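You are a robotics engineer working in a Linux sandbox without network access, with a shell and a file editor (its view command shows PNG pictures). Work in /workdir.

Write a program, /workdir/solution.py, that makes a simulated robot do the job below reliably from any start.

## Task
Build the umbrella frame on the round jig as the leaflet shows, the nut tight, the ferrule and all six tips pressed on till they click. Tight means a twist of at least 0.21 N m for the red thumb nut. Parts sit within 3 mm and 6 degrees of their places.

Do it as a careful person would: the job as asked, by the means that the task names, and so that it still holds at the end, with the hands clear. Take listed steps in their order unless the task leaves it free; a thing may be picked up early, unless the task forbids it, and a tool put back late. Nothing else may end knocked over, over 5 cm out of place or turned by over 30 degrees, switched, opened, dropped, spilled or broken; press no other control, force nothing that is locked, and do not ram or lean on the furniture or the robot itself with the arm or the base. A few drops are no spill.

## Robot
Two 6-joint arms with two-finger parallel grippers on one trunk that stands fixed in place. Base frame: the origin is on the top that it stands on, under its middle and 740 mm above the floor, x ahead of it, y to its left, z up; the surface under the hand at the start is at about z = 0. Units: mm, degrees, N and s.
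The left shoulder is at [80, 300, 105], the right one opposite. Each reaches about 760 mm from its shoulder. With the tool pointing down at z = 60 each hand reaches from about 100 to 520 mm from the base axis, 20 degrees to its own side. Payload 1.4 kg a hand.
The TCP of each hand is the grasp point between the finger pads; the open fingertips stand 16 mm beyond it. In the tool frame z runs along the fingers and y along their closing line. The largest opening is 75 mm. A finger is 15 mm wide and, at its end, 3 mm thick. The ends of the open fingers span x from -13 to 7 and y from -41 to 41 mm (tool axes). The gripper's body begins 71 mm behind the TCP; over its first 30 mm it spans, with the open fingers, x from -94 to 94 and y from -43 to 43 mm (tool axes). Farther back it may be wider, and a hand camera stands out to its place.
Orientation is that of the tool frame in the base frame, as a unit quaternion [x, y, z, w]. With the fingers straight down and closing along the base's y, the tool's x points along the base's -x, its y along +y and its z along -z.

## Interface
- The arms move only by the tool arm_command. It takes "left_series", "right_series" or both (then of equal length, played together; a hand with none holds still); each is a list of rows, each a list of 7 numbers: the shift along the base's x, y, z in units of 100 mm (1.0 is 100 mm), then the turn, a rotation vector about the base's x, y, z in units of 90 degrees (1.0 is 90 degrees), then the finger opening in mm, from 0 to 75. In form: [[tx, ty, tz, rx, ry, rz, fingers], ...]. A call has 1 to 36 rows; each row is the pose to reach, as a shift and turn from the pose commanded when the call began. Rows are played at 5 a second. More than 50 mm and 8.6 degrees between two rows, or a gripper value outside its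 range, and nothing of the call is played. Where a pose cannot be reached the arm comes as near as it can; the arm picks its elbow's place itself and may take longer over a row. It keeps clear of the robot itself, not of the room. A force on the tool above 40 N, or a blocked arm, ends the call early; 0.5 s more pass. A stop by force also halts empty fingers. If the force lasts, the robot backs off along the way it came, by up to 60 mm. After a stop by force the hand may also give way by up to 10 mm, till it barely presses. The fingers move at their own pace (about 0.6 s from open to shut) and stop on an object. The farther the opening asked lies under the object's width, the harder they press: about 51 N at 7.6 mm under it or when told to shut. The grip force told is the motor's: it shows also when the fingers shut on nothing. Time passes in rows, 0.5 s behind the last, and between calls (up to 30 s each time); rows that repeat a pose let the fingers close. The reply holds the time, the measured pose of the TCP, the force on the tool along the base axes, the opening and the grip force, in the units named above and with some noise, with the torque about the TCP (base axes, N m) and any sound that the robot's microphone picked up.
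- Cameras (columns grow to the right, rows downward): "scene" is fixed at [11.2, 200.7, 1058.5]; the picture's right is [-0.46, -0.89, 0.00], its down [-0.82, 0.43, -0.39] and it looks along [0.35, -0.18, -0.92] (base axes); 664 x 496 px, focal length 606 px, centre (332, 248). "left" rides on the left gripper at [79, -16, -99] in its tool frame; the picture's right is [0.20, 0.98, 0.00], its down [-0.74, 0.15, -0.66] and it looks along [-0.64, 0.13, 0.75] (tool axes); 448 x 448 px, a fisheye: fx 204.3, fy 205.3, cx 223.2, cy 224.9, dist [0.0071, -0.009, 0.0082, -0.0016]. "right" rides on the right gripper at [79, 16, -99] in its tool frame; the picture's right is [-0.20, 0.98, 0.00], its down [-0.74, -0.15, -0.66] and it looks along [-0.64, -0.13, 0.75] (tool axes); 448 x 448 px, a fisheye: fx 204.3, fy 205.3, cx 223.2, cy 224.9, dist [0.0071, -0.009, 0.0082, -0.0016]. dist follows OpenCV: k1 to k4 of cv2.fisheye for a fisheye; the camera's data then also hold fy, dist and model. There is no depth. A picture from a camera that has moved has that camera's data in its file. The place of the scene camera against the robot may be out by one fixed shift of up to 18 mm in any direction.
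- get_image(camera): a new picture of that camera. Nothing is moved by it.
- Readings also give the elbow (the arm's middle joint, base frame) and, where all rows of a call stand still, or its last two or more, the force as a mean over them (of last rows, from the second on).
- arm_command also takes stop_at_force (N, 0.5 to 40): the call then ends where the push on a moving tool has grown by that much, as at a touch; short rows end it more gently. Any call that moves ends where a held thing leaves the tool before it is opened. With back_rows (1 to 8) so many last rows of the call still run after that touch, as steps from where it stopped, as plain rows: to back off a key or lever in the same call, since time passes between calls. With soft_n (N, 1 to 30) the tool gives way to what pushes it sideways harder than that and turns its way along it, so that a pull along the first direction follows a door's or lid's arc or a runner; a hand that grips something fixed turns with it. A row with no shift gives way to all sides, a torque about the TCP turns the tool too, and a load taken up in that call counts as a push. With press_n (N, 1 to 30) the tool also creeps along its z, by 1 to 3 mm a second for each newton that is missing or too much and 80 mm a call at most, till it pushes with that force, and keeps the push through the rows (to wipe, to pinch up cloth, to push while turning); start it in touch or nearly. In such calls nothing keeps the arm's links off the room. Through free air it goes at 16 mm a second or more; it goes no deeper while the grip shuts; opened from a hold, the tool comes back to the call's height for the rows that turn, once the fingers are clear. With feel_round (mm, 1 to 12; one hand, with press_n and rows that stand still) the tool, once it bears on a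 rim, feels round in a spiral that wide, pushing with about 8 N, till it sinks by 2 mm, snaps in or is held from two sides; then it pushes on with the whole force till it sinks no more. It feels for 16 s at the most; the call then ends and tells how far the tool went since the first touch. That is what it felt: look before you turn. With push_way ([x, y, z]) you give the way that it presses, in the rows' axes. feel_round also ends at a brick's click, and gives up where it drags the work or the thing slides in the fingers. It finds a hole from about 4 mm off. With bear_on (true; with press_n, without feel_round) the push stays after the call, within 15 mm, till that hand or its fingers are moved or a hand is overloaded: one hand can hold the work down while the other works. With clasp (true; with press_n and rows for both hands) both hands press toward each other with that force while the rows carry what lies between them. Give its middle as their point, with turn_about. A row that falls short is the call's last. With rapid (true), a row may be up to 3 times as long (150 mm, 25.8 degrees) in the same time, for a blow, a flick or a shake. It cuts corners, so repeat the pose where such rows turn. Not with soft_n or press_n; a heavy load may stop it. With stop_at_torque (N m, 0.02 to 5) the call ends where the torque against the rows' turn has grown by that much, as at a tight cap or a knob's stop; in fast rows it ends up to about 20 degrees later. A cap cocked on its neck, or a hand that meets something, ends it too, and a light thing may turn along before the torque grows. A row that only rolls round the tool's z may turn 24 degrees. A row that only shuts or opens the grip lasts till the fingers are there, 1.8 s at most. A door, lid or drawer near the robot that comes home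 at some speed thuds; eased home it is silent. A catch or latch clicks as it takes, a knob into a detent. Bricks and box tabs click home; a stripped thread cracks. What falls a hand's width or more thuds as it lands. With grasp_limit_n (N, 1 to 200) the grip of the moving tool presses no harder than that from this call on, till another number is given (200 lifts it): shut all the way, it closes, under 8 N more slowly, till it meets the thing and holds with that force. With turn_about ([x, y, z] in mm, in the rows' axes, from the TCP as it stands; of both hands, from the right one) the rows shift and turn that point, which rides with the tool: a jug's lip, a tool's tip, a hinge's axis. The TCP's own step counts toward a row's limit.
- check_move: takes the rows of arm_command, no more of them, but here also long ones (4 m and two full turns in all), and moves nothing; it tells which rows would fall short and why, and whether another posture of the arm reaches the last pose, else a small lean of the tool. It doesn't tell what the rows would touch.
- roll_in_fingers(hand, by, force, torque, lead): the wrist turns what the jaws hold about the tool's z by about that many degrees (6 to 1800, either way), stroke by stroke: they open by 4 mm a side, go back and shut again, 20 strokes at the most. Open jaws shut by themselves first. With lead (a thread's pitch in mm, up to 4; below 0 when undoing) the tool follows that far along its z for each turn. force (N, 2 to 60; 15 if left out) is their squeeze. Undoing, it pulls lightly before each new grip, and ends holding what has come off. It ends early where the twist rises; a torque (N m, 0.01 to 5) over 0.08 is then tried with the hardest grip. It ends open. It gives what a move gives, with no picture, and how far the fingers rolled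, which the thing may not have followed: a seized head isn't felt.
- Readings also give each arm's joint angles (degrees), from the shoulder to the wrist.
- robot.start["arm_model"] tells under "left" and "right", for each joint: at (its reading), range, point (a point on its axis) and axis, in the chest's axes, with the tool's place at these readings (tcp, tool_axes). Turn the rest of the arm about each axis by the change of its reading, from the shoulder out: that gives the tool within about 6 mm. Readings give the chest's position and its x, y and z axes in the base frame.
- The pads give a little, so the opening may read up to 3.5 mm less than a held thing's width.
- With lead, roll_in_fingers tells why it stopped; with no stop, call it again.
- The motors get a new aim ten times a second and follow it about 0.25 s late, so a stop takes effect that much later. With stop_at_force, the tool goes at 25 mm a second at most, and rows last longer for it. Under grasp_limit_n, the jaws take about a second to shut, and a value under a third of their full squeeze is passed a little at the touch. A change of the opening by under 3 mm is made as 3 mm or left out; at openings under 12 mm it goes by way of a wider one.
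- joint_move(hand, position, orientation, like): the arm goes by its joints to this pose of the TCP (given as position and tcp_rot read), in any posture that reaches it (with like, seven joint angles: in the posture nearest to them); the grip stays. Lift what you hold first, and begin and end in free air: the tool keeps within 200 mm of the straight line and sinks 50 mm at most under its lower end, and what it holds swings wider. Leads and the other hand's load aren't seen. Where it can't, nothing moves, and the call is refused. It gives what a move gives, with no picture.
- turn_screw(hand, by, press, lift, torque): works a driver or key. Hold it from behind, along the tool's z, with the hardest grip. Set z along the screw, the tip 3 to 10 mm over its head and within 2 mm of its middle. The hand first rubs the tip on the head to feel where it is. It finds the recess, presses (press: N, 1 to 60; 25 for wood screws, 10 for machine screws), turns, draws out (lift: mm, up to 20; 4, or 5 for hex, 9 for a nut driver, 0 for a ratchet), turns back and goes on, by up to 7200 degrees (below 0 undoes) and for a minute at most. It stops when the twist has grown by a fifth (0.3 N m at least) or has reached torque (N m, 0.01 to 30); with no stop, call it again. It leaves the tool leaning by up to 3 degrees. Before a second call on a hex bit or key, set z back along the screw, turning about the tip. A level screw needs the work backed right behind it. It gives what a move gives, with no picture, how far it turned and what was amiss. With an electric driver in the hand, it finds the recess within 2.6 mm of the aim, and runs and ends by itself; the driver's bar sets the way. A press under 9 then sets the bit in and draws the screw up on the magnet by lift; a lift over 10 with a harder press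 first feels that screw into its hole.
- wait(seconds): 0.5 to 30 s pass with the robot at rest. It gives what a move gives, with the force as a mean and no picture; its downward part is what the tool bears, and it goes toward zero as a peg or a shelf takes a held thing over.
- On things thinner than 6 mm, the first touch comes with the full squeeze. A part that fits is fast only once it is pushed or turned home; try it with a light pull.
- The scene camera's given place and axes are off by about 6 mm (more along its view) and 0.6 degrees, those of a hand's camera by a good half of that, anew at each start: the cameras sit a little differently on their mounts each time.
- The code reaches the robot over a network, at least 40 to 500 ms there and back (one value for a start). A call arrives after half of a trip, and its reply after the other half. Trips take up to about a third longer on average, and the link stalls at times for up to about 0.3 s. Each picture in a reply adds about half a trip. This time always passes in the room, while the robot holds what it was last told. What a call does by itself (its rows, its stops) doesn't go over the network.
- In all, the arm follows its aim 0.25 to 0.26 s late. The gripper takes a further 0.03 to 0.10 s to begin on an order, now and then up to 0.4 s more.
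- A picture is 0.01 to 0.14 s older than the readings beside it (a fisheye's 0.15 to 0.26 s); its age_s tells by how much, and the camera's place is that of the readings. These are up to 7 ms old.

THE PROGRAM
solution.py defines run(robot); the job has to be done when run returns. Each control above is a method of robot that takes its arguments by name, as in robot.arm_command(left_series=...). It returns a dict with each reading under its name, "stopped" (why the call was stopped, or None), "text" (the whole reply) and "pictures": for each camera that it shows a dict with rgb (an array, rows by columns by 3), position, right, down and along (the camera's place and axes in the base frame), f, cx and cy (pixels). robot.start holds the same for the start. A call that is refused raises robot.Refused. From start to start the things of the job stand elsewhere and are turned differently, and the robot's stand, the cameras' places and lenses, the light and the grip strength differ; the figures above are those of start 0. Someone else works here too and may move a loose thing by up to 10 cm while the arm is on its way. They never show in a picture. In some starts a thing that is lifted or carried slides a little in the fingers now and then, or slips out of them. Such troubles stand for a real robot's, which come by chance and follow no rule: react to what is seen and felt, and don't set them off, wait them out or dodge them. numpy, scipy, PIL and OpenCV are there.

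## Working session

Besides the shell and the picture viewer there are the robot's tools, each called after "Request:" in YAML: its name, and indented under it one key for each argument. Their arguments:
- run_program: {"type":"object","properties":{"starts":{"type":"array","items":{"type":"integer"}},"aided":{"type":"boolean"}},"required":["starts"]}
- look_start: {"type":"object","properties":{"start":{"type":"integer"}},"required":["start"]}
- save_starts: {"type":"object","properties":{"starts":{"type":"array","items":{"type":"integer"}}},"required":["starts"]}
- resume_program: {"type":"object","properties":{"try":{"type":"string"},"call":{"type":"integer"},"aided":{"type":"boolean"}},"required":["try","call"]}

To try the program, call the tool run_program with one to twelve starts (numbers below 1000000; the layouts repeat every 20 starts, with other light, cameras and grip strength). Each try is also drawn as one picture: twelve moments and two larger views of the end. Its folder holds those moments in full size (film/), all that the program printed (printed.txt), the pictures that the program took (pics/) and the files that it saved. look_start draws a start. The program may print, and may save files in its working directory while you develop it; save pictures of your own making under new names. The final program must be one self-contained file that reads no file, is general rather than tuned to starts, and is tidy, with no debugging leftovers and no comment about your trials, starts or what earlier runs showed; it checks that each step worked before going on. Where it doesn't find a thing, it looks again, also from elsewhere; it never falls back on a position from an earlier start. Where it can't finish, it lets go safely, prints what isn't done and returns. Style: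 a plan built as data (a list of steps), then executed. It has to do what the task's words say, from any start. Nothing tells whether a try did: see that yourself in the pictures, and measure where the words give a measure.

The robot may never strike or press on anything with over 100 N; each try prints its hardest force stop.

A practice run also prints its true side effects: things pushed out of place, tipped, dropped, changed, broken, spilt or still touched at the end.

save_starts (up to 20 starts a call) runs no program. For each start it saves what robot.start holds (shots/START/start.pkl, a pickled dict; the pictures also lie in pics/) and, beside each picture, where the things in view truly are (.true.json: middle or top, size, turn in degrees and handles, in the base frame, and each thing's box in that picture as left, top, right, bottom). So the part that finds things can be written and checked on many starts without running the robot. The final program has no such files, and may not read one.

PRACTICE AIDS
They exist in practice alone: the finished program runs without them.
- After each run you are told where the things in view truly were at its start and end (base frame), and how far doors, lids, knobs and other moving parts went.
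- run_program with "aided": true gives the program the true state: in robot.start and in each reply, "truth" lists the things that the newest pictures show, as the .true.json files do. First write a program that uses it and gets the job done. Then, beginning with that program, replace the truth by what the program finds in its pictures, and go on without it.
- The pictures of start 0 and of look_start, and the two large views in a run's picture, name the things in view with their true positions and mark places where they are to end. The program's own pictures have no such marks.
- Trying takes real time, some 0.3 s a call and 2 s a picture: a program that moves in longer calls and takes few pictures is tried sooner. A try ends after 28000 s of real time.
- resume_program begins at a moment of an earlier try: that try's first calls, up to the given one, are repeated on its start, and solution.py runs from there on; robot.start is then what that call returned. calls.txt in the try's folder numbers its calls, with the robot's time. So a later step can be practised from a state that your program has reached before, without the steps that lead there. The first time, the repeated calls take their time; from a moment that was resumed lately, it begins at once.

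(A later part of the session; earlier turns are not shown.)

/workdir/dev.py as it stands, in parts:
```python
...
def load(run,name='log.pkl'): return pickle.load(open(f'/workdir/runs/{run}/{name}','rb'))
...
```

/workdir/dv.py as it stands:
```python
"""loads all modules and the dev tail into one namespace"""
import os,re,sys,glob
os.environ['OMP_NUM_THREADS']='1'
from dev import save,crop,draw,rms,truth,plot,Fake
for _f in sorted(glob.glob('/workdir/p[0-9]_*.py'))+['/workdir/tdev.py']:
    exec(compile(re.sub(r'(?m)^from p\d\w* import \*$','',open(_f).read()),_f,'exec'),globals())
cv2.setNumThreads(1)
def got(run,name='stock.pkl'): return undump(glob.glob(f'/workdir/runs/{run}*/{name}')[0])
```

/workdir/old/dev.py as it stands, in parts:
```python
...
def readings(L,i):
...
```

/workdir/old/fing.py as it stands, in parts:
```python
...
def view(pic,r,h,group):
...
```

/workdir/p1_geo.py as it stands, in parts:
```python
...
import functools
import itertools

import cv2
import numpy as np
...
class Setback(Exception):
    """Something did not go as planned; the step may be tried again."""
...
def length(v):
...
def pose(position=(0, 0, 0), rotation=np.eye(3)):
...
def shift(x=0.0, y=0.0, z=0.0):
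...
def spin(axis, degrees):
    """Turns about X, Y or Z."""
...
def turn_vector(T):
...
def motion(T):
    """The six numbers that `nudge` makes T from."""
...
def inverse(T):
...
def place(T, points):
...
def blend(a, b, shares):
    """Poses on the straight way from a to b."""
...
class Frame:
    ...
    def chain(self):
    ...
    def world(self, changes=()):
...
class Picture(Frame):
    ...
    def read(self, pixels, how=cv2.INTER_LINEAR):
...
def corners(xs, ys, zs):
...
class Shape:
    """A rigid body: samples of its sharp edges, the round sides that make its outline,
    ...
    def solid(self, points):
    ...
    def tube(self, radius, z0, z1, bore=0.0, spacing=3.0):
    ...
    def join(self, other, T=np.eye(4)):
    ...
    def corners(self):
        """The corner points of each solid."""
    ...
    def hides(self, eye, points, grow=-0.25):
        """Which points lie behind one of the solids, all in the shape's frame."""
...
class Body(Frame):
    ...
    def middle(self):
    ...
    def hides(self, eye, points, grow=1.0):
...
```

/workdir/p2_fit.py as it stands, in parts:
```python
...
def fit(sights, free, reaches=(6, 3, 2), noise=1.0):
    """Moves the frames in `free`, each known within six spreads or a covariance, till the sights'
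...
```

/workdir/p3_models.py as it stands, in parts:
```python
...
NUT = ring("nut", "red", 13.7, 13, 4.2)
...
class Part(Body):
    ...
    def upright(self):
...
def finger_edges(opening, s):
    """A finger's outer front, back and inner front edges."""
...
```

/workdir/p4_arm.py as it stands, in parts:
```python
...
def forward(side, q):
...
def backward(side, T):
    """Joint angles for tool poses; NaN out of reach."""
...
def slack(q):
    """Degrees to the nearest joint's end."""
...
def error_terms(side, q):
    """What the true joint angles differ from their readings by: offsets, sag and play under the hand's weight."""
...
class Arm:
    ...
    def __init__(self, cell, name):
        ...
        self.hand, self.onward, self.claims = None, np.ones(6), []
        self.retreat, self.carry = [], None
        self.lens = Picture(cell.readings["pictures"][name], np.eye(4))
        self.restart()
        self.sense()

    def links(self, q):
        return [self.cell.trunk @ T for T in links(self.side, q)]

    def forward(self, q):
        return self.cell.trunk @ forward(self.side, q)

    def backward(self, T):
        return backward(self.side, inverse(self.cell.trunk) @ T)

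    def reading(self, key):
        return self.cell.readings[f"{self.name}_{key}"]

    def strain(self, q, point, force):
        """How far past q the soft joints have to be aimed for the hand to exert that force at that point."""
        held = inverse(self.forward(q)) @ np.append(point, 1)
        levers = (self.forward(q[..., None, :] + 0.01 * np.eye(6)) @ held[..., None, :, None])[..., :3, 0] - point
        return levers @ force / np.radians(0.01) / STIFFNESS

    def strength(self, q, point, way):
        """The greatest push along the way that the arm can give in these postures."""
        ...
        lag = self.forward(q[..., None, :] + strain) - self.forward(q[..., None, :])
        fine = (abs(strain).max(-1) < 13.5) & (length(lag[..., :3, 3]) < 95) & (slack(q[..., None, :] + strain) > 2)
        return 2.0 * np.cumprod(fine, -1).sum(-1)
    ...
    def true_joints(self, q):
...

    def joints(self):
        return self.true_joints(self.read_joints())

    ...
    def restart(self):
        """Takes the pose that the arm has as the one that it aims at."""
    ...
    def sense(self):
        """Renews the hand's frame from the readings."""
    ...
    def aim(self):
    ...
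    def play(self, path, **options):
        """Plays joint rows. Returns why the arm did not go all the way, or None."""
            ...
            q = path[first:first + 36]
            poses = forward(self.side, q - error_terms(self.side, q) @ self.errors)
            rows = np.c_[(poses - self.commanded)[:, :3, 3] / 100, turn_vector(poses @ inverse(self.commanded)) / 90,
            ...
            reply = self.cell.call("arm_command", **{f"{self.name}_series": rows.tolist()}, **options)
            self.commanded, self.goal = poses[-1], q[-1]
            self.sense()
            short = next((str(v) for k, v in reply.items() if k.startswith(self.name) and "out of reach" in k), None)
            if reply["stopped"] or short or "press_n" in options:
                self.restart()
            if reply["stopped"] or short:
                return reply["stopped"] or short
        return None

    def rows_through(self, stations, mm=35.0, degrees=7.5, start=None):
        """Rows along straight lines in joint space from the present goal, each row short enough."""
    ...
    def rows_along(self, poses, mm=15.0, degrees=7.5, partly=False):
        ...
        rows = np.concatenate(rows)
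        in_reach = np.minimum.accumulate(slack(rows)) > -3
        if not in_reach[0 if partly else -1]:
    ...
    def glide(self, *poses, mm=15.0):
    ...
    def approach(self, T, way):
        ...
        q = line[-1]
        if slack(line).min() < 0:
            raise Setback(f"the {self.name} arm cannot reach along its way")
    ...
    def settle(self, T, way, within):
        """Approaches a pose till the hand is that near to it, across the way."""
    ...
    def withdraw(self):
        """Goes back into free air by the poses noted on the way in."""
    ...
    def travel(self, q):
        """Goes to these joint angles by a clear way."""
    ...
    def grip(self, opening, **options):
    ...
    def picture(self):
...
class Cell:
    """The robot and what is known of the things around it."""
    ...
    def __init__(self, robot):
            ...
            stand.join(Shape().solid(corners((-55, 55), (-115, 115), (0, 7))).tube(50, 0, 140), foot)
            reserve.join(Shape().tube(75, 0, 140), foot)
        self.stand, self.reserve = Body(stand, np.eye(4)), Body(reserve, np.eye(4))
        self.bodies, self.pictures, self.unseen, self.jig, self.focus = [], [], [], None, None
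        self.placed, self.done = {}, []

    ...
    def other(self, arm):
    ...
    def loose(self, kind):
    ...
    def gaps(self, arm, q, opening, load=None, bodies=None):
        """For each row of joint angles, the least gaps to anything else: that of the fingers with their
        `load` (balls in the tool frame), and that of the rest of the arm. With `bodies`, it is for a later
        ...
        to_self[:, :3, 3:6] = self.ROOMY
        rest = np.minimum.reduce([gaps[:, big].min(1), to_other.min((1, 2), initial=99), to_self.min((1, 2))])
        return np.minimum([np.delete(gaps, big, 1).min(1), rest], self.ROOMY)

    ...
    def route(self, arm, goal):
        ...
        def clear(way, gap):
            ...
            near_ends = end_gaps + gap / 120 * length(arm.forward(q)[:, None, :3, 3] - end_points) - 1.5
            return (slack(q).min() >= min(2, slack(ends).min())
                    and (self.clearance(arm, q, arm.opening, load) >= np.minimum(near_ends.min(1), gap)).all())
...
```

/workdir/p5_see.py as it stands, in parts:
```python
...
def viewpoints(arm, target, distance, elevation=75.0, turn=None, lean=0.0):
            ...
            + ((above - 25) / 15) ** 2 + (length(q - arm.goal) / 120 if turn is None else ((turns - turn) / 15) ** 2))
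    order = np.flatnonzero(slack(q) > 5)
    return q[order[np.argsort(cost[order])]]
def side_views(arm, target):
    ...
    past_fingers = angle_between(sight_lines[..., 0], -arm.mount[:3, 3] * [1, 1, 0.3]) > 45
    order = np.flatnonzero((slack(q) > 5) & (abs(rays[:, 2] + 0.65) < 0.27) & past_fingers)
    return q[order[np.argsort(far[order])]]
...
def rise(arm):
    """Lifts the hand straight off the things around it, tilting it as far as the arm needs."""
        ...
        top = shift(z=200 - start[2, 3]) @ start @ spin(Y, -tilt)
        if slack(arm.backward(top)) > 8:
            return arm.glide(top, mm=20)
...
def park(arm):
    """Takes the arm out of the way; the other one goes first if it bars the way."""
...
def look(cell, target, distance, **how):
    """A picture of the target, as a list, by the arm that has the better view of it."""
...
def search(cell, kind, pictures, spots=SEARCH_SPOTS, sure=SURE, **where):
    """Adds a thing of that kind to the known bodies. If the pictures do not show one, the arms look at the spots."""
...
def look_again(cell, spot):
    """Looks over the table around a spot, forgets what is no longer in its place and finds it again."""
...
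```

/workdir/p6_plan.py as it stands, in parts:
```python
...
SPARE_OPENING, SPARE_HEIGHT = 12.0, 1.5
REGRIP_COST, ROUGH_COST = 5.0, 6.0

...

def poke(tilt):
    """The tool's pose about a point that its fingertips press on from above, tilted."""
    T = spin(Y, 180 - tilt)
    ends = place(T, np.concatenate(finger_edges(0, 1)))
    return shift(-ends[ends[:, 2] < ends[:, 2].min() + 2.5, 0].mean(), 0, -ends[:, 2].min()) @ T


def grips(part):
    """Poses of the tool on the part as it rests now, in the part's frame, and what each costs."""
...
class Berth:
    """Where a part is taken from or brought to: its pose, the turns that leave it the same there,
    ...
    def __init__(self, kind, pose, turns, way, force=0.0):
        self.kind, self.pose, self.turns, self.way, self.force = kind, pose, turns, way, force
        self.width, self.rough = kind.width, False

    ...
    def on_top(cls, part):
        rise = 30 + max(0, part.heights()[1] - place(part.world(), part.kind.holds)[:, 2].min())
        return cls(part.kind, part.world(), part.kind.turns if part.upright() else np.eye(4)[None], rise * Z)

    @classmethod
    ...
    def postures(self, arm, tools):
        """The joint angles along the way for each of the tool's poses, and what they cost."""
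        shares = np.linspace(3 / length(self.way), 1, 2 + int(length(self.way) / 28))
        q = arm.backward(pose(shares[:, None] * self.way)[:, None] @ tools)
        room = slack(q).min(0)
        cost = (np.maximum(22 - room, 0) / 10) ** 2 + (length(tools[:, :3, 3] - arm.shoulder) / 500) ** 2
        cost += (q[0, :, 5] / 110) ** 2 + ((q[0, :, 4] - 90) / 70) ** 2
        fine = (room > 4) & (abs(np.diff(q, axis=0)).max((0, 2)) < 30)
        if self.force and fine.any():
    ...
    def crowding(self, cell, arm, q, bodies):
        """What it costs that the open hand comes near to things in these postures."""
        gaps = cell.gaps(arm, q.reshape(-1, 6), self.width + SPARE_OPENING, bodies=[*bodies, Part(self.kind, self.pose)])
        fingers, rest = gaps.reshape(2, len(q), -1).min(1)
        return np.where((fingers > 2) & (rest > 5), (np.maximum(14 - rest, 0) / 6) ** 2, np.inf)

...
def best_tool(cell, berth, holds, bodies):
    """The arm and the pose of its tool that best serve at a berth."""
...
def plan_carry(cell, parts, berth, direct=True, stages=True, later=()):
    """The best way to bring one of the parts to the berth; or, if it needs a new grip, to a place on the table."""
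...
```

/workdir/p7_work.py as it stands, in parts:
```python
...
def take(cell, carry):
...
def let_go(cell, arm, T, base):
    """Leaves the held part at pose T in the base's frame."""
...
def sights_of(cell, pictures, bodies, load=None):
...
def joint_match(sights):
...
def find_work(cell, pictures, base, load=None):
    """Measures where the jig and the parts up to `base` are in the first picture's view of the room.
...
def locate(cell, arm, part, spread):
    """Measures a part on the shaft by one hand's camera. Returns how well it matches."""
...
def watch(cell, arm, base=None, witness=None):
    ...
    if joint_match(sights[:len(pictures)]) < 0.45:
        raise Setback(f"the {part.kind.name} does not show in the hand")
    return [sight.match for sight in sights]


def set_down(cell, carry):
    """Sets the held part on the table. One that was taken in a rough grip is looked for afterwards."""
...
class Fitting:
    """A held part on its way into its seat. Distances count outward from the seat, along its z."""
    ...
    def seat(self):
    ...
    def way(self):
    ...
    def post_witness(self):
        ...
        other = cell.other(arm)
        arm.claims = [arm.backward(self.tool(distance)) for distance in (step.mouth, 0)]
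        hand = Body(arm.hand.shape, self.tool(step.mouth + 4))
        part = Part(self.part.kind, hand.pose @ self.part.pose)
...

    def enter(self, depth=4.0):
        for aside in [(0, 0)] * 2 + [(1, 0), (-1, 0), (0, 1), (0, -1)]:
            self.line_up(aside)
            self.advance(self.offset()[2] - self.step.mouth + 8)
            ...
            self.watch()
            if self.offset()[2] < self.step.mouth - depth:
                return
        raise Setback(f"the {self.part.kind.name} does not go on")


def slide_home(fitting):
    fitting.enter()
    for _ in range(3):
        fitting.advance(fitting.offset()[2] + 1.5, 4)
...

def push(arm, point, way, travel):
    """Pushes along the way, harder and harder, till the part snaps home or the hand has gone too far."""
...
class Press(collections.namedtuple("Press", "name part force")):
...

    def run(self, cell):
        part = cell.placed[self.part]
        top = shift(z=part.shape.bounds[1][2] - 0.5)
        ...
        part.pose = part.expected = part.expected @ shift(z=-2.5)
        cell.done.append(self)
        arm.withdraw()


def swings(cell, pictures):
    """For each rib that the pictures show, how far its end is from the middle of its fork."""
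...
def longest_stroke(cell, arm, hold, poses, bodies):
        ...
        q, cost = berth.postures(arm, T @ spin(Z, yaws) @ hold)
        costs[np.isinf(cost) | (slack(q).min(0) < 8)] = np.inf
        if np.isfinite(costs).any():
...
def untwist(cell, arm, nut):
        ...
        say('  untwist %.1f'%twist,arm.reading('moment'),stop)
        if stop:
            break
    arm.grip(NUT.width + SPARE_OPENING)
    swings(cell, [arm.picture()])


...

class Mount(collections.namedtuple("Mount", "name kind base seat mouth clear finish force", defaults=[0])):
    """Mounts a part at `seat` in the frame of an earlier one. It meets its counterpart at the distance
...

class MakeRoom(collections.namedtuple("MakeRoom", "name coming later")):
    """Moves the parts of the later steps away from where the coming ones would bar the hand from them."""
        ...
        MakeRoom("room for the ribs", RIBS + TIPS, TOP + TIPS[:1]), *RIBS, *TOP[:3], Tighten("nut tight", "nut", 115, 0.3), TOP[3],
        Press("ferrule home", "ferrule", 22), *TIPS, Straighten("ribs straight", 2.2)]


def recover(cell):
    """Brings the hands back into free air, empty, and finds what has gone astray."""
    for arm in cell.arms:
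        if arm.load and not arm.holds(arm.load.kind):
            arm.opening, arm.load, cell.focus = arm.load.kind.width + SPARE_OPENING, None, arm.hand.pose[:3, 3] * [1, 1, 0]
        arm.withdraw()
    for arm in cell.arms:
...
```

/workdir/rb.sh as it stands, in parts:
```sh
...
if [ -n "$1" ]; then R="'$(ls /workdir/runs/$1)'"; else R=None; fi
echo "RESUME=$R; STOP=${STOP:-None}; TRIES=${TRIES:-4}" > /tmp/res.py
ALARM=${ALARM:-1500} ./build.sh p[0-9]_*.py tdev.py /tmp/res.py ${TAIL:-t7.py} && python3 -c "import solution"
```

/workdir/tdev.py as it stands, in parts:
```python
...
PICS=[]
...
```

```bash
cd /workdir; cat > q27.py <<'E'
from dv import *
tot=0
for f in sorted(glob.glob('runs/*/log.pkl')):
    if f<'runs/030': continue
    try: L=undump(f)
    except Exception as e: print(f,'?'); continue
    n_lift=sum(1 for n,c,a,r in L if c=='arm_command' and any(k.endswith('series') and v[-1][6]==0 and len(v)==3 for k,v in a.items()))
    ev=[(n,r.get('heard'),(r.get('stopped') or '')[18:60]) for n,c,a,r in L if 'left the tool' in (r.get('stopped') or '') or (r.get('heard') and r['heard']!='snap')]
    tot+=n_lift
    if ev: print(f,len(L),ev[:5])
print(tot)
E
python3 q27.py; grep -h SLID runs/04[2-5]*/say.txt runs/04[2-5]*/printed.txt | head -30
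```

```text
runs/035_start0/log.pkl 233 [(679, 'thud', '')]
runs/040_start0/log.pkl 217 [(922, None, 'right hand): the held thing left the tool;')]
runs/045_start41/log.pkl 714 [(682, None, 'left hand): the held thing left the tool; ')]
589
  SLID [ 0.5 -0.6 -2.8  0.1 -0.3 -0. ] 0.68 0.93
  SLID [ 0.7 -0.5 -1.2  0.2 -0.8 -0.8] 0.69 0.90
  SLID [-1.8 -0.3 -0.6 -0.1 -0.1 -0.8] 0.59 0.85
  SLID [-2.5 -0.4 -1.8  0.1 -2.3 -0.3] 0.63 0.95
  SLID [-4.3  0.   6.6 -0.  -0.2  0. ] 0.77 0.88
  SLID [-0.7 -0.1 -1.3  0.   4.7  0. ] 0.64 0.72
  SLID [-2.3 -0.  -0.1  0.  -1.5 -0. ] 0.71 0.97
  SLID [-1.8  0.2 -2.6 -0.1  0.2  0.1] 0.64 0.75
  SLID [ 0.   0.3 -2.7  0.2  0.3 -0.1] 0.60 0.81
  SLID [-3.5  0.1  6.5  0.1 -0.4 -0.1] 0.67 0.78
  SLID [-3.4  0.1 -0.5  0.1 -0.4 -0.1] 0.71 0.91
  SLID [-0.1 -0.2 -2.7  0.1 -0.2 -0.1] 0.68 0.93
  SLID [-0.5 -0.3 -5.1  0.1 -0.1  0.1] 0.50 0.81
```

```bash
cd /workdir; mkdir -p old/b; cp p?_*.py old/b/; python3 - <<'E'
import re
def sub(f,a,b,n=1):
    s=open(f).read(); assert s.count(a)>=1,(f,a); 
    if n==1: assert s.count(a)==1,(f,a,s.count(a))
    open(f,'w').write(s.replace(a,b))
sub('p1_geo.py','import itertools\n','import itertools\nimport re\n')
f='p4_arm.py'
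sub(f,'''        self.retreat, self.carry = [], None
''','''        self.retreat, self.carry, self.shunned = [], None, []
''')
sub(f,'''    def reading(self, key):''','''    def slack(self, q):
        return slack(q - self.errors[:6])

    def reading(self, key):''')
sub(f,"& (slack(q[..., None, :] + strain) > 2)","& (self.slack(q[..., None, :] + strain) > 2)")
sub(f,'''    def joints(self):
''','''    def motor_joints(self, q):
        """The readings at which the joints truly have these angles."""
        guess = q
        for _ in range(8):
            guess = guess + 0.8 * (q - self.true_joints(guess))
        return guess

    def joints(self):
''')
sub(f,"poses = forward(self.side, q - error_terms(self.side, q) @ self.errors)","poses = forward(self.side, self.motor_joints(q))")
sub(f,'''            self.commanded, self.goal = poses[-1], q[-1]
            self.sense()
            short = next((str(v) for k, v in reply.items() if k.startswith(self.name) and "out of reach" in k), None)
            if reply["stopped"] or short or "press_n" in options:
                self.restart()
            if reply["stopped"] or short:
                return reply["stopped"] or short
        return None
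''','''            self.sense()
            short = next((str(v) for k, v in reply.items() if k.startswith(self.name) and "out of reach" in k), None)
            if reply["stopped"]:
                self.restart()
                return reply["stopped"]
            if short:
                self.note_shortfall(short, [self.commanded, *poses])
                return short
            self.commanded, self.goal = poses[-1], q[-1]
        return None

    def note_shortfall(self, report, poses):
        """Works out from the robot's report at which pose between two rows the arm is now aimed."""
        told = re.search(r"row (\\d+):.*short by ([\\d.]+) mm", report)
        row, lack = (int(told[1]), float(told[2])) if told else (1, np.inf)
        before, wanted = poses[row - 1:row + 1]
        self.commanded = blend(before, wanted, [max(0, 1 - lack / (length((wanted - before)[:3, 3]) + 0.01))])[0]
        self.goal = self.true_joints(backward(self.side, self.commanded))
        if not told or np.isnan(self.goal).any():
            self.restart()
''')
sub(f,"np.minimum.accumulate(slack(rows)) > -3","np.minimum.accumulate(self.slack(rows)) > -1")
sub(f,"if slack(line).min() < 0:","if self.slack(line).min() < 0:")
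sub(f,"return (slack(q).min() >= min(2, slack(ends).min())","return (arm.slack(q).min() >= min(3, arm.slack(ends).min())")
sub(f,"reserve.join(Shape().tube(75, 0, 140), foot)","reserve.join(Shape().solid(corners((-40, 40), (-115, 115), (0, 55))).tube(68, 0, 170), foot)")
sub(f,'''        rest = np.minimum.reduce([gaps[:, big].min(1), to_other.min((1, 2), initial=99), to_self.min((1, 2))])
        return np.minimum([np.delete(gaps, big, 1).min(1), rest], self.ROOMY)''','''        rest = np.minimum.reduce([gaps[:, radii > 7.5].min(1), to_other.min((1, 2), initial=99), to_self.min((1, 2))])
        return np.minimum([gaps[:, radii <= 7.5].min(1), rest], self.ROOMY)''')
sub(f,"that of the fingers with their","that of the fingertips with their")
f='p5_see.py'
sub(f,"np.flatnonzero(slack(q) > 5)","np.flatnonzero(arm.slack(q) > 5)")
sub(f,"np.flatnonzero((slack(q) > 5)","np.flatnonzero((arm.slack(q) > 5)")
sub(f,"if slack(arm.backward(top)) > 8:","if arm.slack(arm.backward(top)) > 8:")
sub(f,'''    for arm in cell.arms:
        rise(arm)
''','''    for arm in cell.arms:
        if arm.aim()[2, 3] < 180:
            rise(arm)
''')
f='p6_plan.py'
sub(f,"REGRIP_COST, ROUGH_COST = 5.0, 6.0","REGRIP_COST, ROUGH_COST, BLIND_COST, SHUN_COST = 5.0, 6.0, 4.0, 8.0")
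sub(f,'''def poke(tilt):
    """The tool's pose about a point that its fingertips press on from above, tilted."""
    T = spin(Y, 180 - tilt)
    ends = place(T, np.concatenate(finger_edges(0, 1)))
    return shift(-ends[ends[:, 2] < ends[:, 2].min() + 2.5, 0].mean(), 0, -ends[:, 2].min()) @ T


''','')
sub(f,"self.width, self.rough = kind.width, False","self.width, self.rough, self.sighted = kind.width, False, None")
sub(f,'''        return cls(part.kind, part.world(), part.kind.turns if part.upright() else np.eye(4)[None], rise * Z)
''','''        berth = cls(part.kind, part.world(), part.kind.turns if part.upright() else np.eye(4)[None], rise * Z)
        berth.sighted = part.middle()
        return berth
''')
sub(f,"2 + int(length(self.way) / 28))","2 + int(length(self.way) / 18))")
sub(f,"room = slack(q).min(0)","room = arm.slack(q).min(0)")
sub(f,'''        fine = (room > 4)''','''        cost += SHUN_COST * sum(np.exp(-(length(q - bad).min(0) / 30) ** 2) for bad in arm.shunned)
        fine = (room > 4)''')
sub(f,'''        """What it costs that the open hand comes near to things in these postures."""''','''        """What it costs that the open hand comes near to things in these postures, or that they block its view."""''')
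sub(f,'''        return np.where((fingers > 2) & (rest > 5), (np.maximum(14 - rest, 0) / 6) ** 2, np.inf)''','''        cost = np.where((fingers > 2) & (rest > 5), (np.maximum(14 - rest, 0) / 6) ** 2, np.inf)
        if self.sighted is not None:
            eyes = (arm.forward(q[-1]) @ arm.mount)[:, :3, 3]
            near = [body for body in bodies if length(body.middle() - self.sighted) < body.radius + 120]
            cost += BLIND_COST * np.any([body.hides(self.sighted, eyes, 3) for body in near], 0)
        return cost''')
f='p7_work.py'
sub(f,"(slack(q).min(0) < 8)","(arm.slack(q).min(0) < 8)")
sub(f,'''        raise Setback(f"the {part.kind.name} does not show in the hand")
''','''        raise Setback(f"the {part.kind.name} does not show in the hand")
    of_base = sights[len(pictures):2 * len(pictures)]
    if sum(len(sight.points) for sight in of_base) > 30 and max(sight.match for sight in of_base) < 0.35:
        raise Setback(f"what the {part.kind.name} goes on is out of its place")
''')
sub(f,'''        arm.claims = [arm.backward(self.tool(distance)) for distance in (step.mouth, 0)]
''','''        far, near = (arm.backward(self.tool(distance)) for distance in (step.mouth, 0))
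        pushing = near + arm.strain(near, self.seat()[:3, 3], -step.force * self.way()) * np.array([[0], [0.7], [1.4]])
        arm.claims = [far, *pushing]
''')
sub(f,'''    def enter(self, depth=4.0):
        for aside in [(0, 0)] * 2 + [(1, 0), (-1, 0), (0, 1), (0, -1)]:
''','''    def entries(self, depth=4.0):
        """Leads the part into the mouth time after time, and yields whenever it has gone in that deep."""
        for aside in [(0, 0)] * 4 + [(1, 0), (-1, 0), (0, 1), (0, -1)]:
''')
sub(f,'''            if self.offset()[2] < self.step.mouth - depth:
                return
        raise Setback(f"the {self.part.kind.name} does not go on")
''','''            if self.offset()[2] < self.step.mouth - depth:
                yield
        raise Setback(f"the {self.part.kind.name} does not go on")
''')
sub(f,"    fitting.enter()\n","    next(fitting.entries())\n",0)
s=open(f).read()
a=s.index('def push('); b=s.index('def swings(')
s=s[:a]+'''def push(arm, point, way, usual):
    """Pushes along the way, harder and harder, till the part snaps home. Past the usual force the hand rocks,
    to free a part that jams. It gives up where the part is held back from the first, or by nothing at all."""
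    start, sounds = arm.aim(), arm.cell.sounds
    across = np.linalg.svd([way])[2][1:]
    sounds.clear()

    def gone():
        return (arm.hand.pose - start)[:3, 3] @ way

    def unstrained():
        return arm.backward(pose(np.clip(gone(), 0, 16) * way) @ start)

    for force in np.arange(4, arm.strength(arm.goal, point, way) + 3, 2):
        rocking = 3 * np.r_[across, -across] if force > usual else []
        q = unstrained()
        rows = arm.rows_through([q + arm.strain(q, point, force * way + aside) for aside in [*rocking, 0]], 15, 2)
        stop = arm.play(np.r_[rows, rows[-1:]])
        d=(arm.hand.pose-start)[:3,3]; F=np.array(arm.reading('ft_force'))
        say(' ',force,CALLS[0],'%.1f %.1f %.1f'%(d@way,length(d-d@way*way),length(turn_vector(inverse(start)@arm.hand.pose))),(arm.goal-arm.joints()).round(0),'F %.1f %.1f'%(-F@way,length(F-F@way*way)),sounds,stop or '')
        if "snap" in sounds or stop or gone() > 4 + force or (force > 7 and gone() < -0.7):
            break
    arm.play(arm.rows_through([arm.backward(pose(-2 * way) @ arm.forward(unstrained()))], 20, 4))
    return "snap" in sounds


def press_on(fitting):
    for _ in fitting.entries(1.8):
        if push(fitting.arm, place(fitting.part.world(), fitting.part.kind.holds[0]), -fitting.way(), fitting.step.force + 2):
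            return 0


class Press(collections.namedtuple("Press", "name part force")):
    """Grips a part that has been set on, from above, and pushes it down till it clicks."""

    def run(self, cell):
        part = cell.placed[self.part]
        berth = Berth(part.kind, part.world(), part.kind.turns, 30 * Z, self.force)
        holds = np.array([shift(z=16) @ pinch(tilt, 7) for tilt in range(-12, 43, 3)])
        arm, tool = best_tool(cell, berth, holds, [body for body in cell.bodies if body is not part])
        say('press',self.part,arm.name,arm.backward(tool).round(),arm.strength(arm.backward(tool),berth.pose[:3,3],-Z))
        park(cell.other(arm))
        arm.opening, hold = part.kind.width + SPARE_OPENING, inverse(part.world()) @ tool
        arm.travel(arm.backward(pose(berth.way) @ tool))
        match = locate(cell, arm, part, (0.3, 0.3, 1.5, 1, 1, 0.01))
        say('  seen',match,motion(inverse(tool)@part.world()@hold).round(1))
        if match < 0.45:
            raise Setback(f"the {self.part} does not show in its place")
        arm.retreat = [arm.aim()]
        arm.settle(shift(z=5) @ part.world() @ hold, Z, 0.8)
        arm.glide(part.world() @ hold, mm=2)
        arm.grip(0)
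        if not (arm.holds(part.kind) and push(arm, place(part.world(), 16 * Z), -Z, self.force)):
            raise Setback(f"the {self.part} did not click")
        cell.done.add(self.name)
        part.pose = part.expected = part.expected @ shift(z=-2.5)
        arm.grip(part.kind.width + SPARE_OPENING)
        arm.withdraw()


'''+s[b:]
open(f,'w').write(s)
sub(f,"        if stop:\n            break\n    arm.grip(NUT.width + SPARE_OPENING)\n    swings(cell, [arm.picture()])\n","        if stop or abs(arm.reading(\"moment\")[2]) > 0.2:\n            break\n    arm.grip(NUT.width + SPARE_OPENING)\n")
sub(f,"                cell.done.append(self)\n                untwist","                cell.done.add(self.name)\n                untwist")
s=open(f).read()
a=s.index('    def run(self, cell):\n        base = cell.placed[self.base]'); b=s.index('class MakeRoom(')
s=s[:a]+'''    def bring(self, cell):
        base = cell.placed[self.base]
        berth = self.berth(base)
        carry = plan_carry(cell, cell.loose(self.kind), berth)
        if carry.berth is not berth:
            take(cell, carry)
            set_down(cell, carry)
            carry = plan_carry(cell, cell.loose(self.kind), berth, stages=False)
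        if np.isinf(carry.cost):
            raise Setback(f"no grip serves for the {self.name}")
        take(cell, carry)
        fitting, arm = Fitting(cell, carry, base, self), carry.arm
        try:
            fitting.come_near()
            gap = self.finish(fitting)
        except Setback:
            if arm.holds(self.kind) or self.force:
                raise
            gap = 0  # It has slipped out, and may have fallen into its seat.
        cell.placed[self.name], cell.focus = carry.part, arm.hand.pose[:3, 3] * [1, 1, 0]
        let_go(cell, arm, self.seat @ shift(z=gap), base)
        arm.withdraw()
        return arm

    def run(self, cell):
        arms = [] if self.name in cell.placed else [self.bring(cell)]
        if not shows_in_place(cell, cell.placed[self.name], arms):
            cell.bodies.remove(cell.placed.pop(self.name))
            raise Setback(f"the {self.name} did not stay in its place")
        for arm in arms:
            park(cell.other(arm))


'''+s[b:]
a=s.index('class Mount(')
s=s[:a]+'''def shows_in_place(cell, part, arms):
    """Whether a mounted part shows in its seat, to the cameras of these arms or else from some other side."""
    views = itertools.chain(([arm.picture()] for arm in arms),
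                            (look(cell, part.middle(), 190, elevation=55, turn=turn) for turn in (0, -60, 60)))
    for pictures in filter(None, views):
        find_work(cell, pictures, part)
        sights = sights_of(cell, pictures, [part])
        fit(sights, {part: (0.6, 0.6, 1.5, 1, 1, 1.5)}, (4, 3, 2), 0.5)
        say('  after',CALLS[0],'%.2f'%sights[0].match,len(sights[0].points),motion(inverse(part.expected)@part.pose).round(1))
        part.pose = part.expected
        if joint_match(sights) > 0.55:
            return True
    return False


'''+s[a:]
a=s.index('def recover(')
s=s[:a]+'''def free_hands(cell):
    """Brings the hands back into free air, empty; a held part is set down where it came from."""
    for arm in cell.arms:
        if arm.load and not arm.holds(arm.load.kind):
            arm.load, cell.focus = None, arm.hand.pose[:3, 3] * [1, 1, 0]
        if not arm.load and not arm.opening:
            arm.grip(arm.width + SPARE_OPENING)
        arm.withdraw()
    for arm in cell.arms:
        if arm.load:
            park(cell.other(arm))
            set_down(cell, arm.carry)


def recover(cell):
    """After a setback: frees the hands, finds what has gone astray, and has the next try go another way."""
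    for arm in cell.arms:
        arm.shunned.append(arm.goal)
    free_hands(cell)
    if cell.focus is not None:
        look_again(cell, cell.focus)


def attempt(cell, step):
    """Carries out a step, in several tries if need be. Returns whether it is done."""
    for again in [False] + [True] * (TRIES - 1):
        try:
            if again:
                recover(cell)
            if step.name not in cell.done:
                step.run(cell)
        except (Setback, ValueError) as setback:
            print(f"{step.name}: {setback}")
            trouble(cell,step,setback)
        else:
            for arm in cell.arms:
                arm.shunned = []
            finished(cell,step)
            return True
    return step.name in cell.done


def stand_clear(cell):
    for _ in range(TRIES):
        try:
            free_hands(cell)
            for arm in cell.arms:
                park(arm)
            return
        except Setback as setback:
            print(f"standing clear: {setback}")


def run(robot):
    cell = Cell(robot)
    left = list(itertools.dropwhile(lambda step: attempt(cell, step), PLAN))
    stand_clear(cell)
    print("Not done: " + ", ".join(step.name for step in left) if left else "The umbrella frame is built.")
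'''
s=s.replace('''Straighten("ribs straight", 2.2)]
''','''Straighten("ribs straight", 2.2)]
TRIES = 5
''')
open(f,'w').write(s)
sub('p4_arm.py',"self.placed, self.done = {}, []","self.placed, self.done = {}, set()")
E
cat > t7.py <<'E'
def trouble(cell,step,e):
    import traceback
    say('SETBACK',step.name,CALLS[0],e)
    if not isinstance(e,Setback): say(traceback.format_exc())
    dump('fail%d.pkl'%CALLS[0],dict(cell=cell,calls=CALLS[0]))
def finished(cell,step):
    pics,cell.pictures=cell.pictures,[]
    dump(step.name.replace(' ','')+'.pkl',dict(cell=cell,calls=CALLS[0])); say('DONE',step.name,CALLS[0],cell.readings['clock'])
_run=run
def run(robot):
    begin(robot); t=time.time(); c=time.process_time()
    del PLAN[STOP or 99:]
    try: _run(robot)
    finally: dump('pics.pkl',PICS); dump('log.pkl',LOG); print('real %d cpu %d'%(time.time()-t,time.process_time()-c))
E
sed -i 's/; TRIES=${TRIES:-4}//' rb.sh; cat sim2.py all20.sh
```

```text
"""offline planning test: perfect arms, no perception. usage: sim2.py seed moved n..."""
import dv
from dv import *
G=dv.__dict__
VERB=os.environ.get('V')
G['say']=(lambda *a,**k: print(*a,**k)) if VERB else (lambda *a,**k:None)
def play(self,path,**o):
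    if slack(path).min()<-2: NOTE.append('limit')
    self.goal=path[-1]; self.sense()
    if 'stop_at_torque' in o:
        nut=self.cell.placed['nut']; nut.pose=nut.expected=shift(z=max(115,nut.pose[2,3]-3))
        return 'torque' if nut.pose[2,3]<115.1 else None
Arm.play=play; Arm.joints=lambda s:s.goal; Arm.restart=lambda s:None; Arm.reading=lambda s,k:(0,0,0); Arm.picture=lambda s:None
Arm.width=property(lambda s:s.opening if s.opening>0 else 10); Arm.holds=lambda s,k:True
_take=take
def take2(cell,carry):
    NOTE.append('%s%s%.0f'%(carry.arm.name[0],'a'*carry.source.rough+'a'*int(carry.source.width>carry.part.kind.width),carry.cost))
    Arm.width=property(lambda s:s.opening if s.opening>0 else carry.part.kind.width-1); _take(cell,carry); LAST[0]=carry.part
LAST=[None]
def stock(cell,*a): cell.bodies.append(LAST[0])
def watch2(cell,arm,base=None,witness=None): return [1]
def push2(arm,point,way,travel): return True
def sw(cell,pics):
    if pics==[None] or pics==[]: 
        if TODO and 'nut tight' in [s.name for s in cell.done] and 'tip 6' in [s.name for s in cell.done]: return {cell.placed[TODO.pop()]:5}
    return {}
def thread(f): f.enter(); return 9
G.update(take=take2,take_stock=stock,watch=watch2,fit_on_top=lambda *a:1,locate=lambda *a:1,push=push2,swings=sw,feel_for_top=lambda *a:0,find_work=lambda *a:0,true_note=lambda f:'')
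def look2(cell,*a,**k):
    n=len(cell.pictures); _look(cell,*a,**k)
    if len(cell.pictures)==n: NOTE.append('noview')
    return [None]
_look=look; G['look']=look2
seed,moved=int(sys.argv[1]),int(sys.argv[2])
for n in map(int,sys.argv[3:]):
    cell=got(f'04[234]_start{n}','lookround.pkl')['cell']; rng=np.random.default_rng([seed,n]); cell.done=[]; cell.pictures=[]
    if seed:
        M=shift(*rng.uniform(-15,15,2))@spin(Z,rng.uniform(-3,3))
        for b in cell.bodies: b.pose=M@b.pose
    for k in (RUNNER,SPACER,CROWN,COVER,WASHER,NUT,FERRULE) if moved else ():
        p=cell.loose(k)[0]
        for _ in range(50):
            T=shift(*rng.uniform(-70,70,2))@p.pose; pts=place(T,k.balls[:,:3])
            if all(b.shape.distance(place(inverse(b.world()),pts),np.zeros(len(pts)),20).min()>8 for b in [cell.stand,*cell.bodies] if b is not p): p.pose=T; break
    out=[]; t=time.time(); TODO=[f'rib {k}' for k in range(1,7)]
    for step in PLAN[1:]:
        NOTE=[]
        try:
            if step.name=='nut': step=step._replace(finish=thread)
            step.run(cell)
        except Setback as e:
            NOTE.append('!!'+str(e)); dump('/tmp/simfail_%d.pkl'%n,cell)
            if VERB: import traceback; traceback.print_exc()
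            if isinstance(step,Mount) and step.name not in cell.placed:
                for a in cell.arms:
                    if a.load: cell.bodies.append(a.load); a.load.parent=None; a.load=None
                p=cell.loose(step.kind)[0]; p.parent=cell.placed[step.base]; p.pose=p.expected=step.seat; cell.placed[step.name]=p
            for a in cell.arms: a.goal=PARKED; a.retreat=[]; a.claims=[]; a.sense()
            if step not in cell.done: cell.done.append(step)
        if step not in cell.done: cell.done.append(step)
        if step.name.startswith('tip') and len(NOTE)==2 and NOTE[0][1]!='a' and NOTE[1][0]!='!': continue
        if len(NOTE)>1 or step.name[:4]=='room' and NOTE or any(x[0] not in 'lr' or x=='limit' or int(x.lstrip('lra'))>9 for x in NOTE): out.append(step.name+':'+'+'.join(NOTE))
    print(n,'%.0fs'%(time.time()-t),' | '.join(out),flush=True)
#!/bin/bash
(timeout 560 python3 sim2.py $1 $2 21 22 23 24 25 26 27 28 29 30 > /tmp/a.txt 2>&1 &  timeout 560 python3 sim2.py $1 $2 31 32 33 34 35 36 37 38 39 40 > /tmp/b.txt 2>&1; wait); cat /tmp/a.txt /tmp/b.txt
```

```bash
cd /workdir; ls; wc -l p?.py sim2.py t7.py tdev.py; cat rb.sh build.sh all20.sh
```

```text
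all20.sh
build.sh
c1.pkl
c1.py
c2.py
d1.py
d2.py
dev.py
dv.py
ex.py
f1.py
f2.py
g1.py
g2.py
g3.py
g4.py
k1.py
k2.py
k3.py
kin.py
l1.py
l2.py
l3.py
m1.py
m2.py
m3.py
montage.py
old
p1_geo.py
p2_fit.py
p3_models.py
p4_arm.py
p5_see.py
p6_plan.py
p7_work.py
pics
q1.py
q10.py
q11.py
q12.py
q13.py
q14.py
q15.py
q16.py
q17.py
q18.py
q19.py
q2.py
q20.py
q21.py
q22.py
q23.py
q24.py
q25.py
q26.py
q27.py
q3.py
q4.py
q5.py
q6.py
q7.py
q8.py
q9.py
rb.sh
runs
s1.py
shots
show.py
sim.py
sim2.py
solution.py
start0
t10.py
t2.py
t3.py
t4.py
t5.py
t6.py
t7.py
t8.py
t9.py
tdev.py
tlog.py
v
v1.py
v2.py
v3.py
v4.py
  63 sim2.py
  14 t7.py
  50 tdev.py
 127 total
#!/bin/bash
# [STOP=n] [TRIES=n] rb.sh [state.pkl] : dev build, for resuming if a state is given
if [ -n "$1" ]; then R="'$(ls /workdir/runs/$1)'"; else R=None; fi
echo "RESUME=$R; STOP=${STOP:-None}" > /tmp/res.py
ALARM=${ALARM:-1500} ./build.sh p[0-9]_*.py tdev.py /tmp/res.py ${TAIL:-t7.py} && python3 -c "import solution"
#!/bin/bash
# usage: [ALARM=s] build.sh file... ; concatenates into solution.py, dropping local imports; adds a watchdog unless ALARM=0
cat "$@" | ALARM=${ALARM:-900} python3 -c "
import sys,re,os
out=[];skip=False
for l in sys.stdin:
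    if l.startswith(\"if __name__\"): skip=True; continue
    if skip and (l.startswith(' ') or not l.strip()): continue
    skip=False
    if re.match(r'from (kin|ex|p\d\w*) import',l): continue
    out.append(l)
a=int(os.environ['ALARM'])
if a: out.append('''

import signal as _signal
def _late(*a): raise SystemExit('watchdog')
_signal.signal(_signal.SIGALRM,_late); _signal.alarm(%d)
'''%a)
open('/workdir/solution.py','w').write(''.join(out))"
#!/bin/bash
(timeout 560 python3 sim2.py $1 $2 21 22 23 24 25 26 27 28 29 30 > /tmp/a.txt 2>&1 &  timeout 560 python3 sim2.py $1 $2 31 32 33 34 35 36 37 38 39 40 > /tmp/b.txt 2>&1; wait); cat /tmp/a.txt /tmp/b.txtwc: 'p?.py': No such file or directory
```

```bash
cd /workdir; cat p7.py
```

```text
cat: p7.py: No such file or directory
```

```bash
cd /workdir; cat sim2.py; cat t7.py; cat tdev.py
```

```text
"""offline planning test: perfect arms, no perception. usage: sim2.py seed moved n..."""
import dv
from dv import *
G=dv.__dict__
VERB=os.environ.get('V')
G['say']=(lambda *a,**k: print(*a,**k)) if VERB else (lambda *a,**k:None)
def play(self,path,**o):
    if slack(path).min()<-2: NOTE.append('limit')
    self.goal=path[-1]; self.sense()
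    if 'stop_at_torque' in o:
        nut=self.cell.placed['nut']; nut.pose=nut.expected=shift(z=max(115,nut.pose[2,3]-3))
        return 'torque' if nut.pose[2,3]<115.1 else None
Arm.play=play; Arm.joints=lambda s:s.goal; Arm.restart=lambda s:None; Arm.reading=lambda s,k:(0,0,0); Arm.picture=lambda s:None
Arm.width=property(lambda s:s.opening if s.opening>0 else 10); Arm.holds=lambda s,k:True
_take=take
def take2(cell,carry):
    NOTE.append('%s%s%.0f'%(carry.arm.name[0],'a'*carry.source.rough+'a'*int(carry.source.width>carry.part.kind.width),carry.cost))
    Arm.width=property(lambda s:s.opening if s.opening>0 else carry.part.kind.width-1); _take(cell,carry); LAST[0]=carry.part
LAST=[None]
def stock(cell,*a): cell.bodies.append(LAST[0])
def watch2(cell,arm,base=None,witness=None): return [1]
def push2(arm,point,way,travel): return True
def sw(cell,pics):
    if pics==[None] or pics==[]: 
        if TODO and 'nut tight' in [s.name for s in cell.done] and 'tip 6' in [s.name for s in cell.done]: return {cell.placed[TODO.pop()]:5}
    return {}
def thread(f): f.enter(); return 9
G.update(take=take2,take_stock=stock,watch=watch2,fit_on_top=lambda *a:1,locate=lambda *a:1,push=push2,swings=sw,feel_for_top=lambda *a:0,find_work=lambda *a:0,true_note=lambda f:'')
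def look2(cell,*a,**k):
    n=len(cell.pictures); _look(cell,*a,**k)
    if len(cell.pictures)==n: NOTE.append('noview')
    return [None]
_look=look; G['look']=look2
seed,moved=int(sys.argv[1]),int(sys.argv[2])
for n in map(int,sys.argv[3:]):
    cell=got(f'04[234]_start{n}','lookround.pkl')['cell']; rng=np.random.default_rng([seed,n]); cell.done=[]; cell.pictures=[]
    if seed:
        M=shift(*rng.uniform(-15,15,2))@spin(Z,rng.uniform(-3,3))
        for b in cell.bodies: b.pose=M@b.pose
    for k in (RUNNER,SPACER,CROWN,COVER,WASHER,NUT,FERRULE) if moved else ():
        p=cell.loose(k)[0]
        for _ in range(50):
            T=shift(*rng.uniform(-70,70,2))@p.pose; pts=place(T,k.balls[:,:3])
            if all(b.shape.distance(place(inverse(b.world()),pts),np.zeros(len(pts)),20).min()>8 for b in [cell.stand,*cell.bodies] if b is not p): p.pose=T; break
    out=[]; t=time.time(); TODO=[f'rib {k}' for k in range(1,7)]
    for step in PLAN[1:]:
        NOTE=[]
        try:
            if step.name=='nut': step=step._replace(finish=thread)
            step.run(cell)
        except Setback as e:
            NOTE.append('!!'+str(e)); dump('/tmp/simfail_%d.pkl'%n,cell)
            if VERB: import traceback; traceback.print_exc()
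            if isinstance(step,Mount) and step.name not in cell.placed:
                for a in cell.arms:
                    if a.load: cell.bodies.append(a.load); a.load.parent=None; a.load=None
                p=cell.loose(step.kind)[0]; p.parent=cell.placed[step.base]; p.pose=p.expected=step.seat; cell.placed[step.name]=p
            for a in cell.arms: a.goal=PARKED; a.retreat=[]; a.claims=[]; a.sense()
            if step not in cell.done: cell.done.append(step)
        if step not in cell.done: cell.done.append(step)
        if step.name.startswith('tip') and len(NOTE)==2 and NOTE[0][1]!='a' and NOTE[1][0]!='!': continue
        if len(NOTE)>1 or step.name[:4]=='room' and NOTE or any(x[0] not in 'lr' or x=='limit' or int(x.lstrip('lra'))>9 for x in NOTE): out.append(step.name+':'+'+'.join(NOTE))
    print(n,'%.0fs'%(time.time()-t),' | '.join(out),flush=True)
def trouble(cell,step,e):
    import traceback
    say('SETBACK',step.name,CALLS[0],e)
    if not isinstance(e,Setback): say(traceback.format_exc())
    dump('fail%d.pkl'%CALLS[0],dict(cell=cell,calls=CALLS[0]))
def finished(cell,step):
    pics,cell.pictures=cell.pictures,[]
    dump(step.name.replace(' ','')+'.pkl',dict(cell=cell,calls=CALLS[0])); say('DONE',step.name,CALLS[0],cell.readings['clock'])
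_run=run
def run(robot):
    begin(robot); t=time.time(); c=time.process_time()
    del PLAN[STOP or 99:]
    try: _run(robot)
    finally: dump('pics.pkl',PICS); dump('log.pkl',LOG); print('real %d cpu %d'%(time.time()-t,time.process_time()-c))
import pickle,time,io,sys,os
_OUT=[None]
def say(*a,**k): print(*a,flush=True,file=_OUT[0],**k)
class _P(pickle.Pickler):
    def persistent_id(s,o):
        if isinstance(o,Kind): return ('kind',o.name)
        if isinstance(o,type) and globals().get(o.__name__) is o and o.__name__ not in ('Rotation','ConvexHull'): return ('class',o.__name__)
        if type(o).__name__=='function' and globals().get(o.__name__) is o: return ('class',o.__name__)
        if isinstance(o,Shape):
            for v in list(globals().values()):
                if isinstance(v,Kind) and v.shape is o: return ('shape',v.name)
        if o is _ROBOT[0]: return ('robot',)
_ROBOT=[object()]; CALLS=[0]; LOG=[]
def dump(name,obj):
    for p in PICS: p.tints=None
    with open(name,'wb') as f: _P(f).dump(obj)
def undump(name,robot=None):
    kinds={v.name:v for v in globals().values() if isinstance(v,Kind)}
    class U(pickle.Unpickler):
        def persistent_load(s,p): return kinds[p[1]] if p[0]=='kind' else kinds[p[1]].shape if p[0]=='shape' else globals()[p[1]] if p[0]=='class' else robot
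    with open(name,'rb') as f: return U(f).load()
_call=Cell.call
def _counted(self,control,**a):
    CALLS[0]+=1
    r=_call(self,control,**a)
    if r.get('truth'): TRUTH[0]=r['truth']['things'] if isinstance(r['truth'],dict) else r['truth']
    LOG.append((CALLS[0],control,{k:v for k,v in a.items()},{k:v for k,v in r.items() if k!='pictures'}))
    return r
Cell.call=_counted
PICS=[]
_picture=Arm.picture
def _kept(self):
    p=_picture(self); p.call=CALLS[0]; PICS.append(p); return p
Arm.picture=_kept
def begin(robot):
    cv2.setNumThreads(1); np.set_printoptions(precision=2,suppress=True,linewidth=170); _ROBOT[0]=robot; _OUT[0]=open('say.txt','w')
def resume(robot,path):
    st=undump(path,robot); CALLS[0]=st['calls']; st['cell'].readings={**st['cell'].readings,**robot.start}
    for a in st['cell'].arms:
        if not hasattr(a,'lens'): a.claims=[]; a.lens=Picture(pickle.load(open('/workdir/shots/0/start.pkl','rb'))['pictures'][a.name],np.eye(4))
        if robot and length((a.read_pose()-a.commanded)[:3,3])>15: a.restart(); a.sense(); a.opening=a.width
    return st
TRUTH=[[]]
def true_note(f):
    T=TRUTH[0]; hub=[t for t in T if t['name'] in ('white crown','umbrella shaft')]
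    c=[t for t in T if f.part.kind.name in t['name'] and t['centre'][2]>50]
    if not hub or not c: return ''
    h=np.mean([t['centre'][:2] for t in hub],0); m=inverse(f.cell.jig.pose)@np.r_[f.part.middle(),1]; a=heading(f.part.middle()-f.cell.jig.pose[:3,3])
    t=min(c,key=lambda t:abs(wrap(heading(np.array(t['centre'][:2])-h)-a))+abs(t['centre'][2]-m[2])); d=np.array(t['centre'][:2])-h
    return 'true-mine r %.1f z %.1f tilt %d'%(length(d)-length(m[:2]),t['centre'][2]-m[2],t['tilt'])
```

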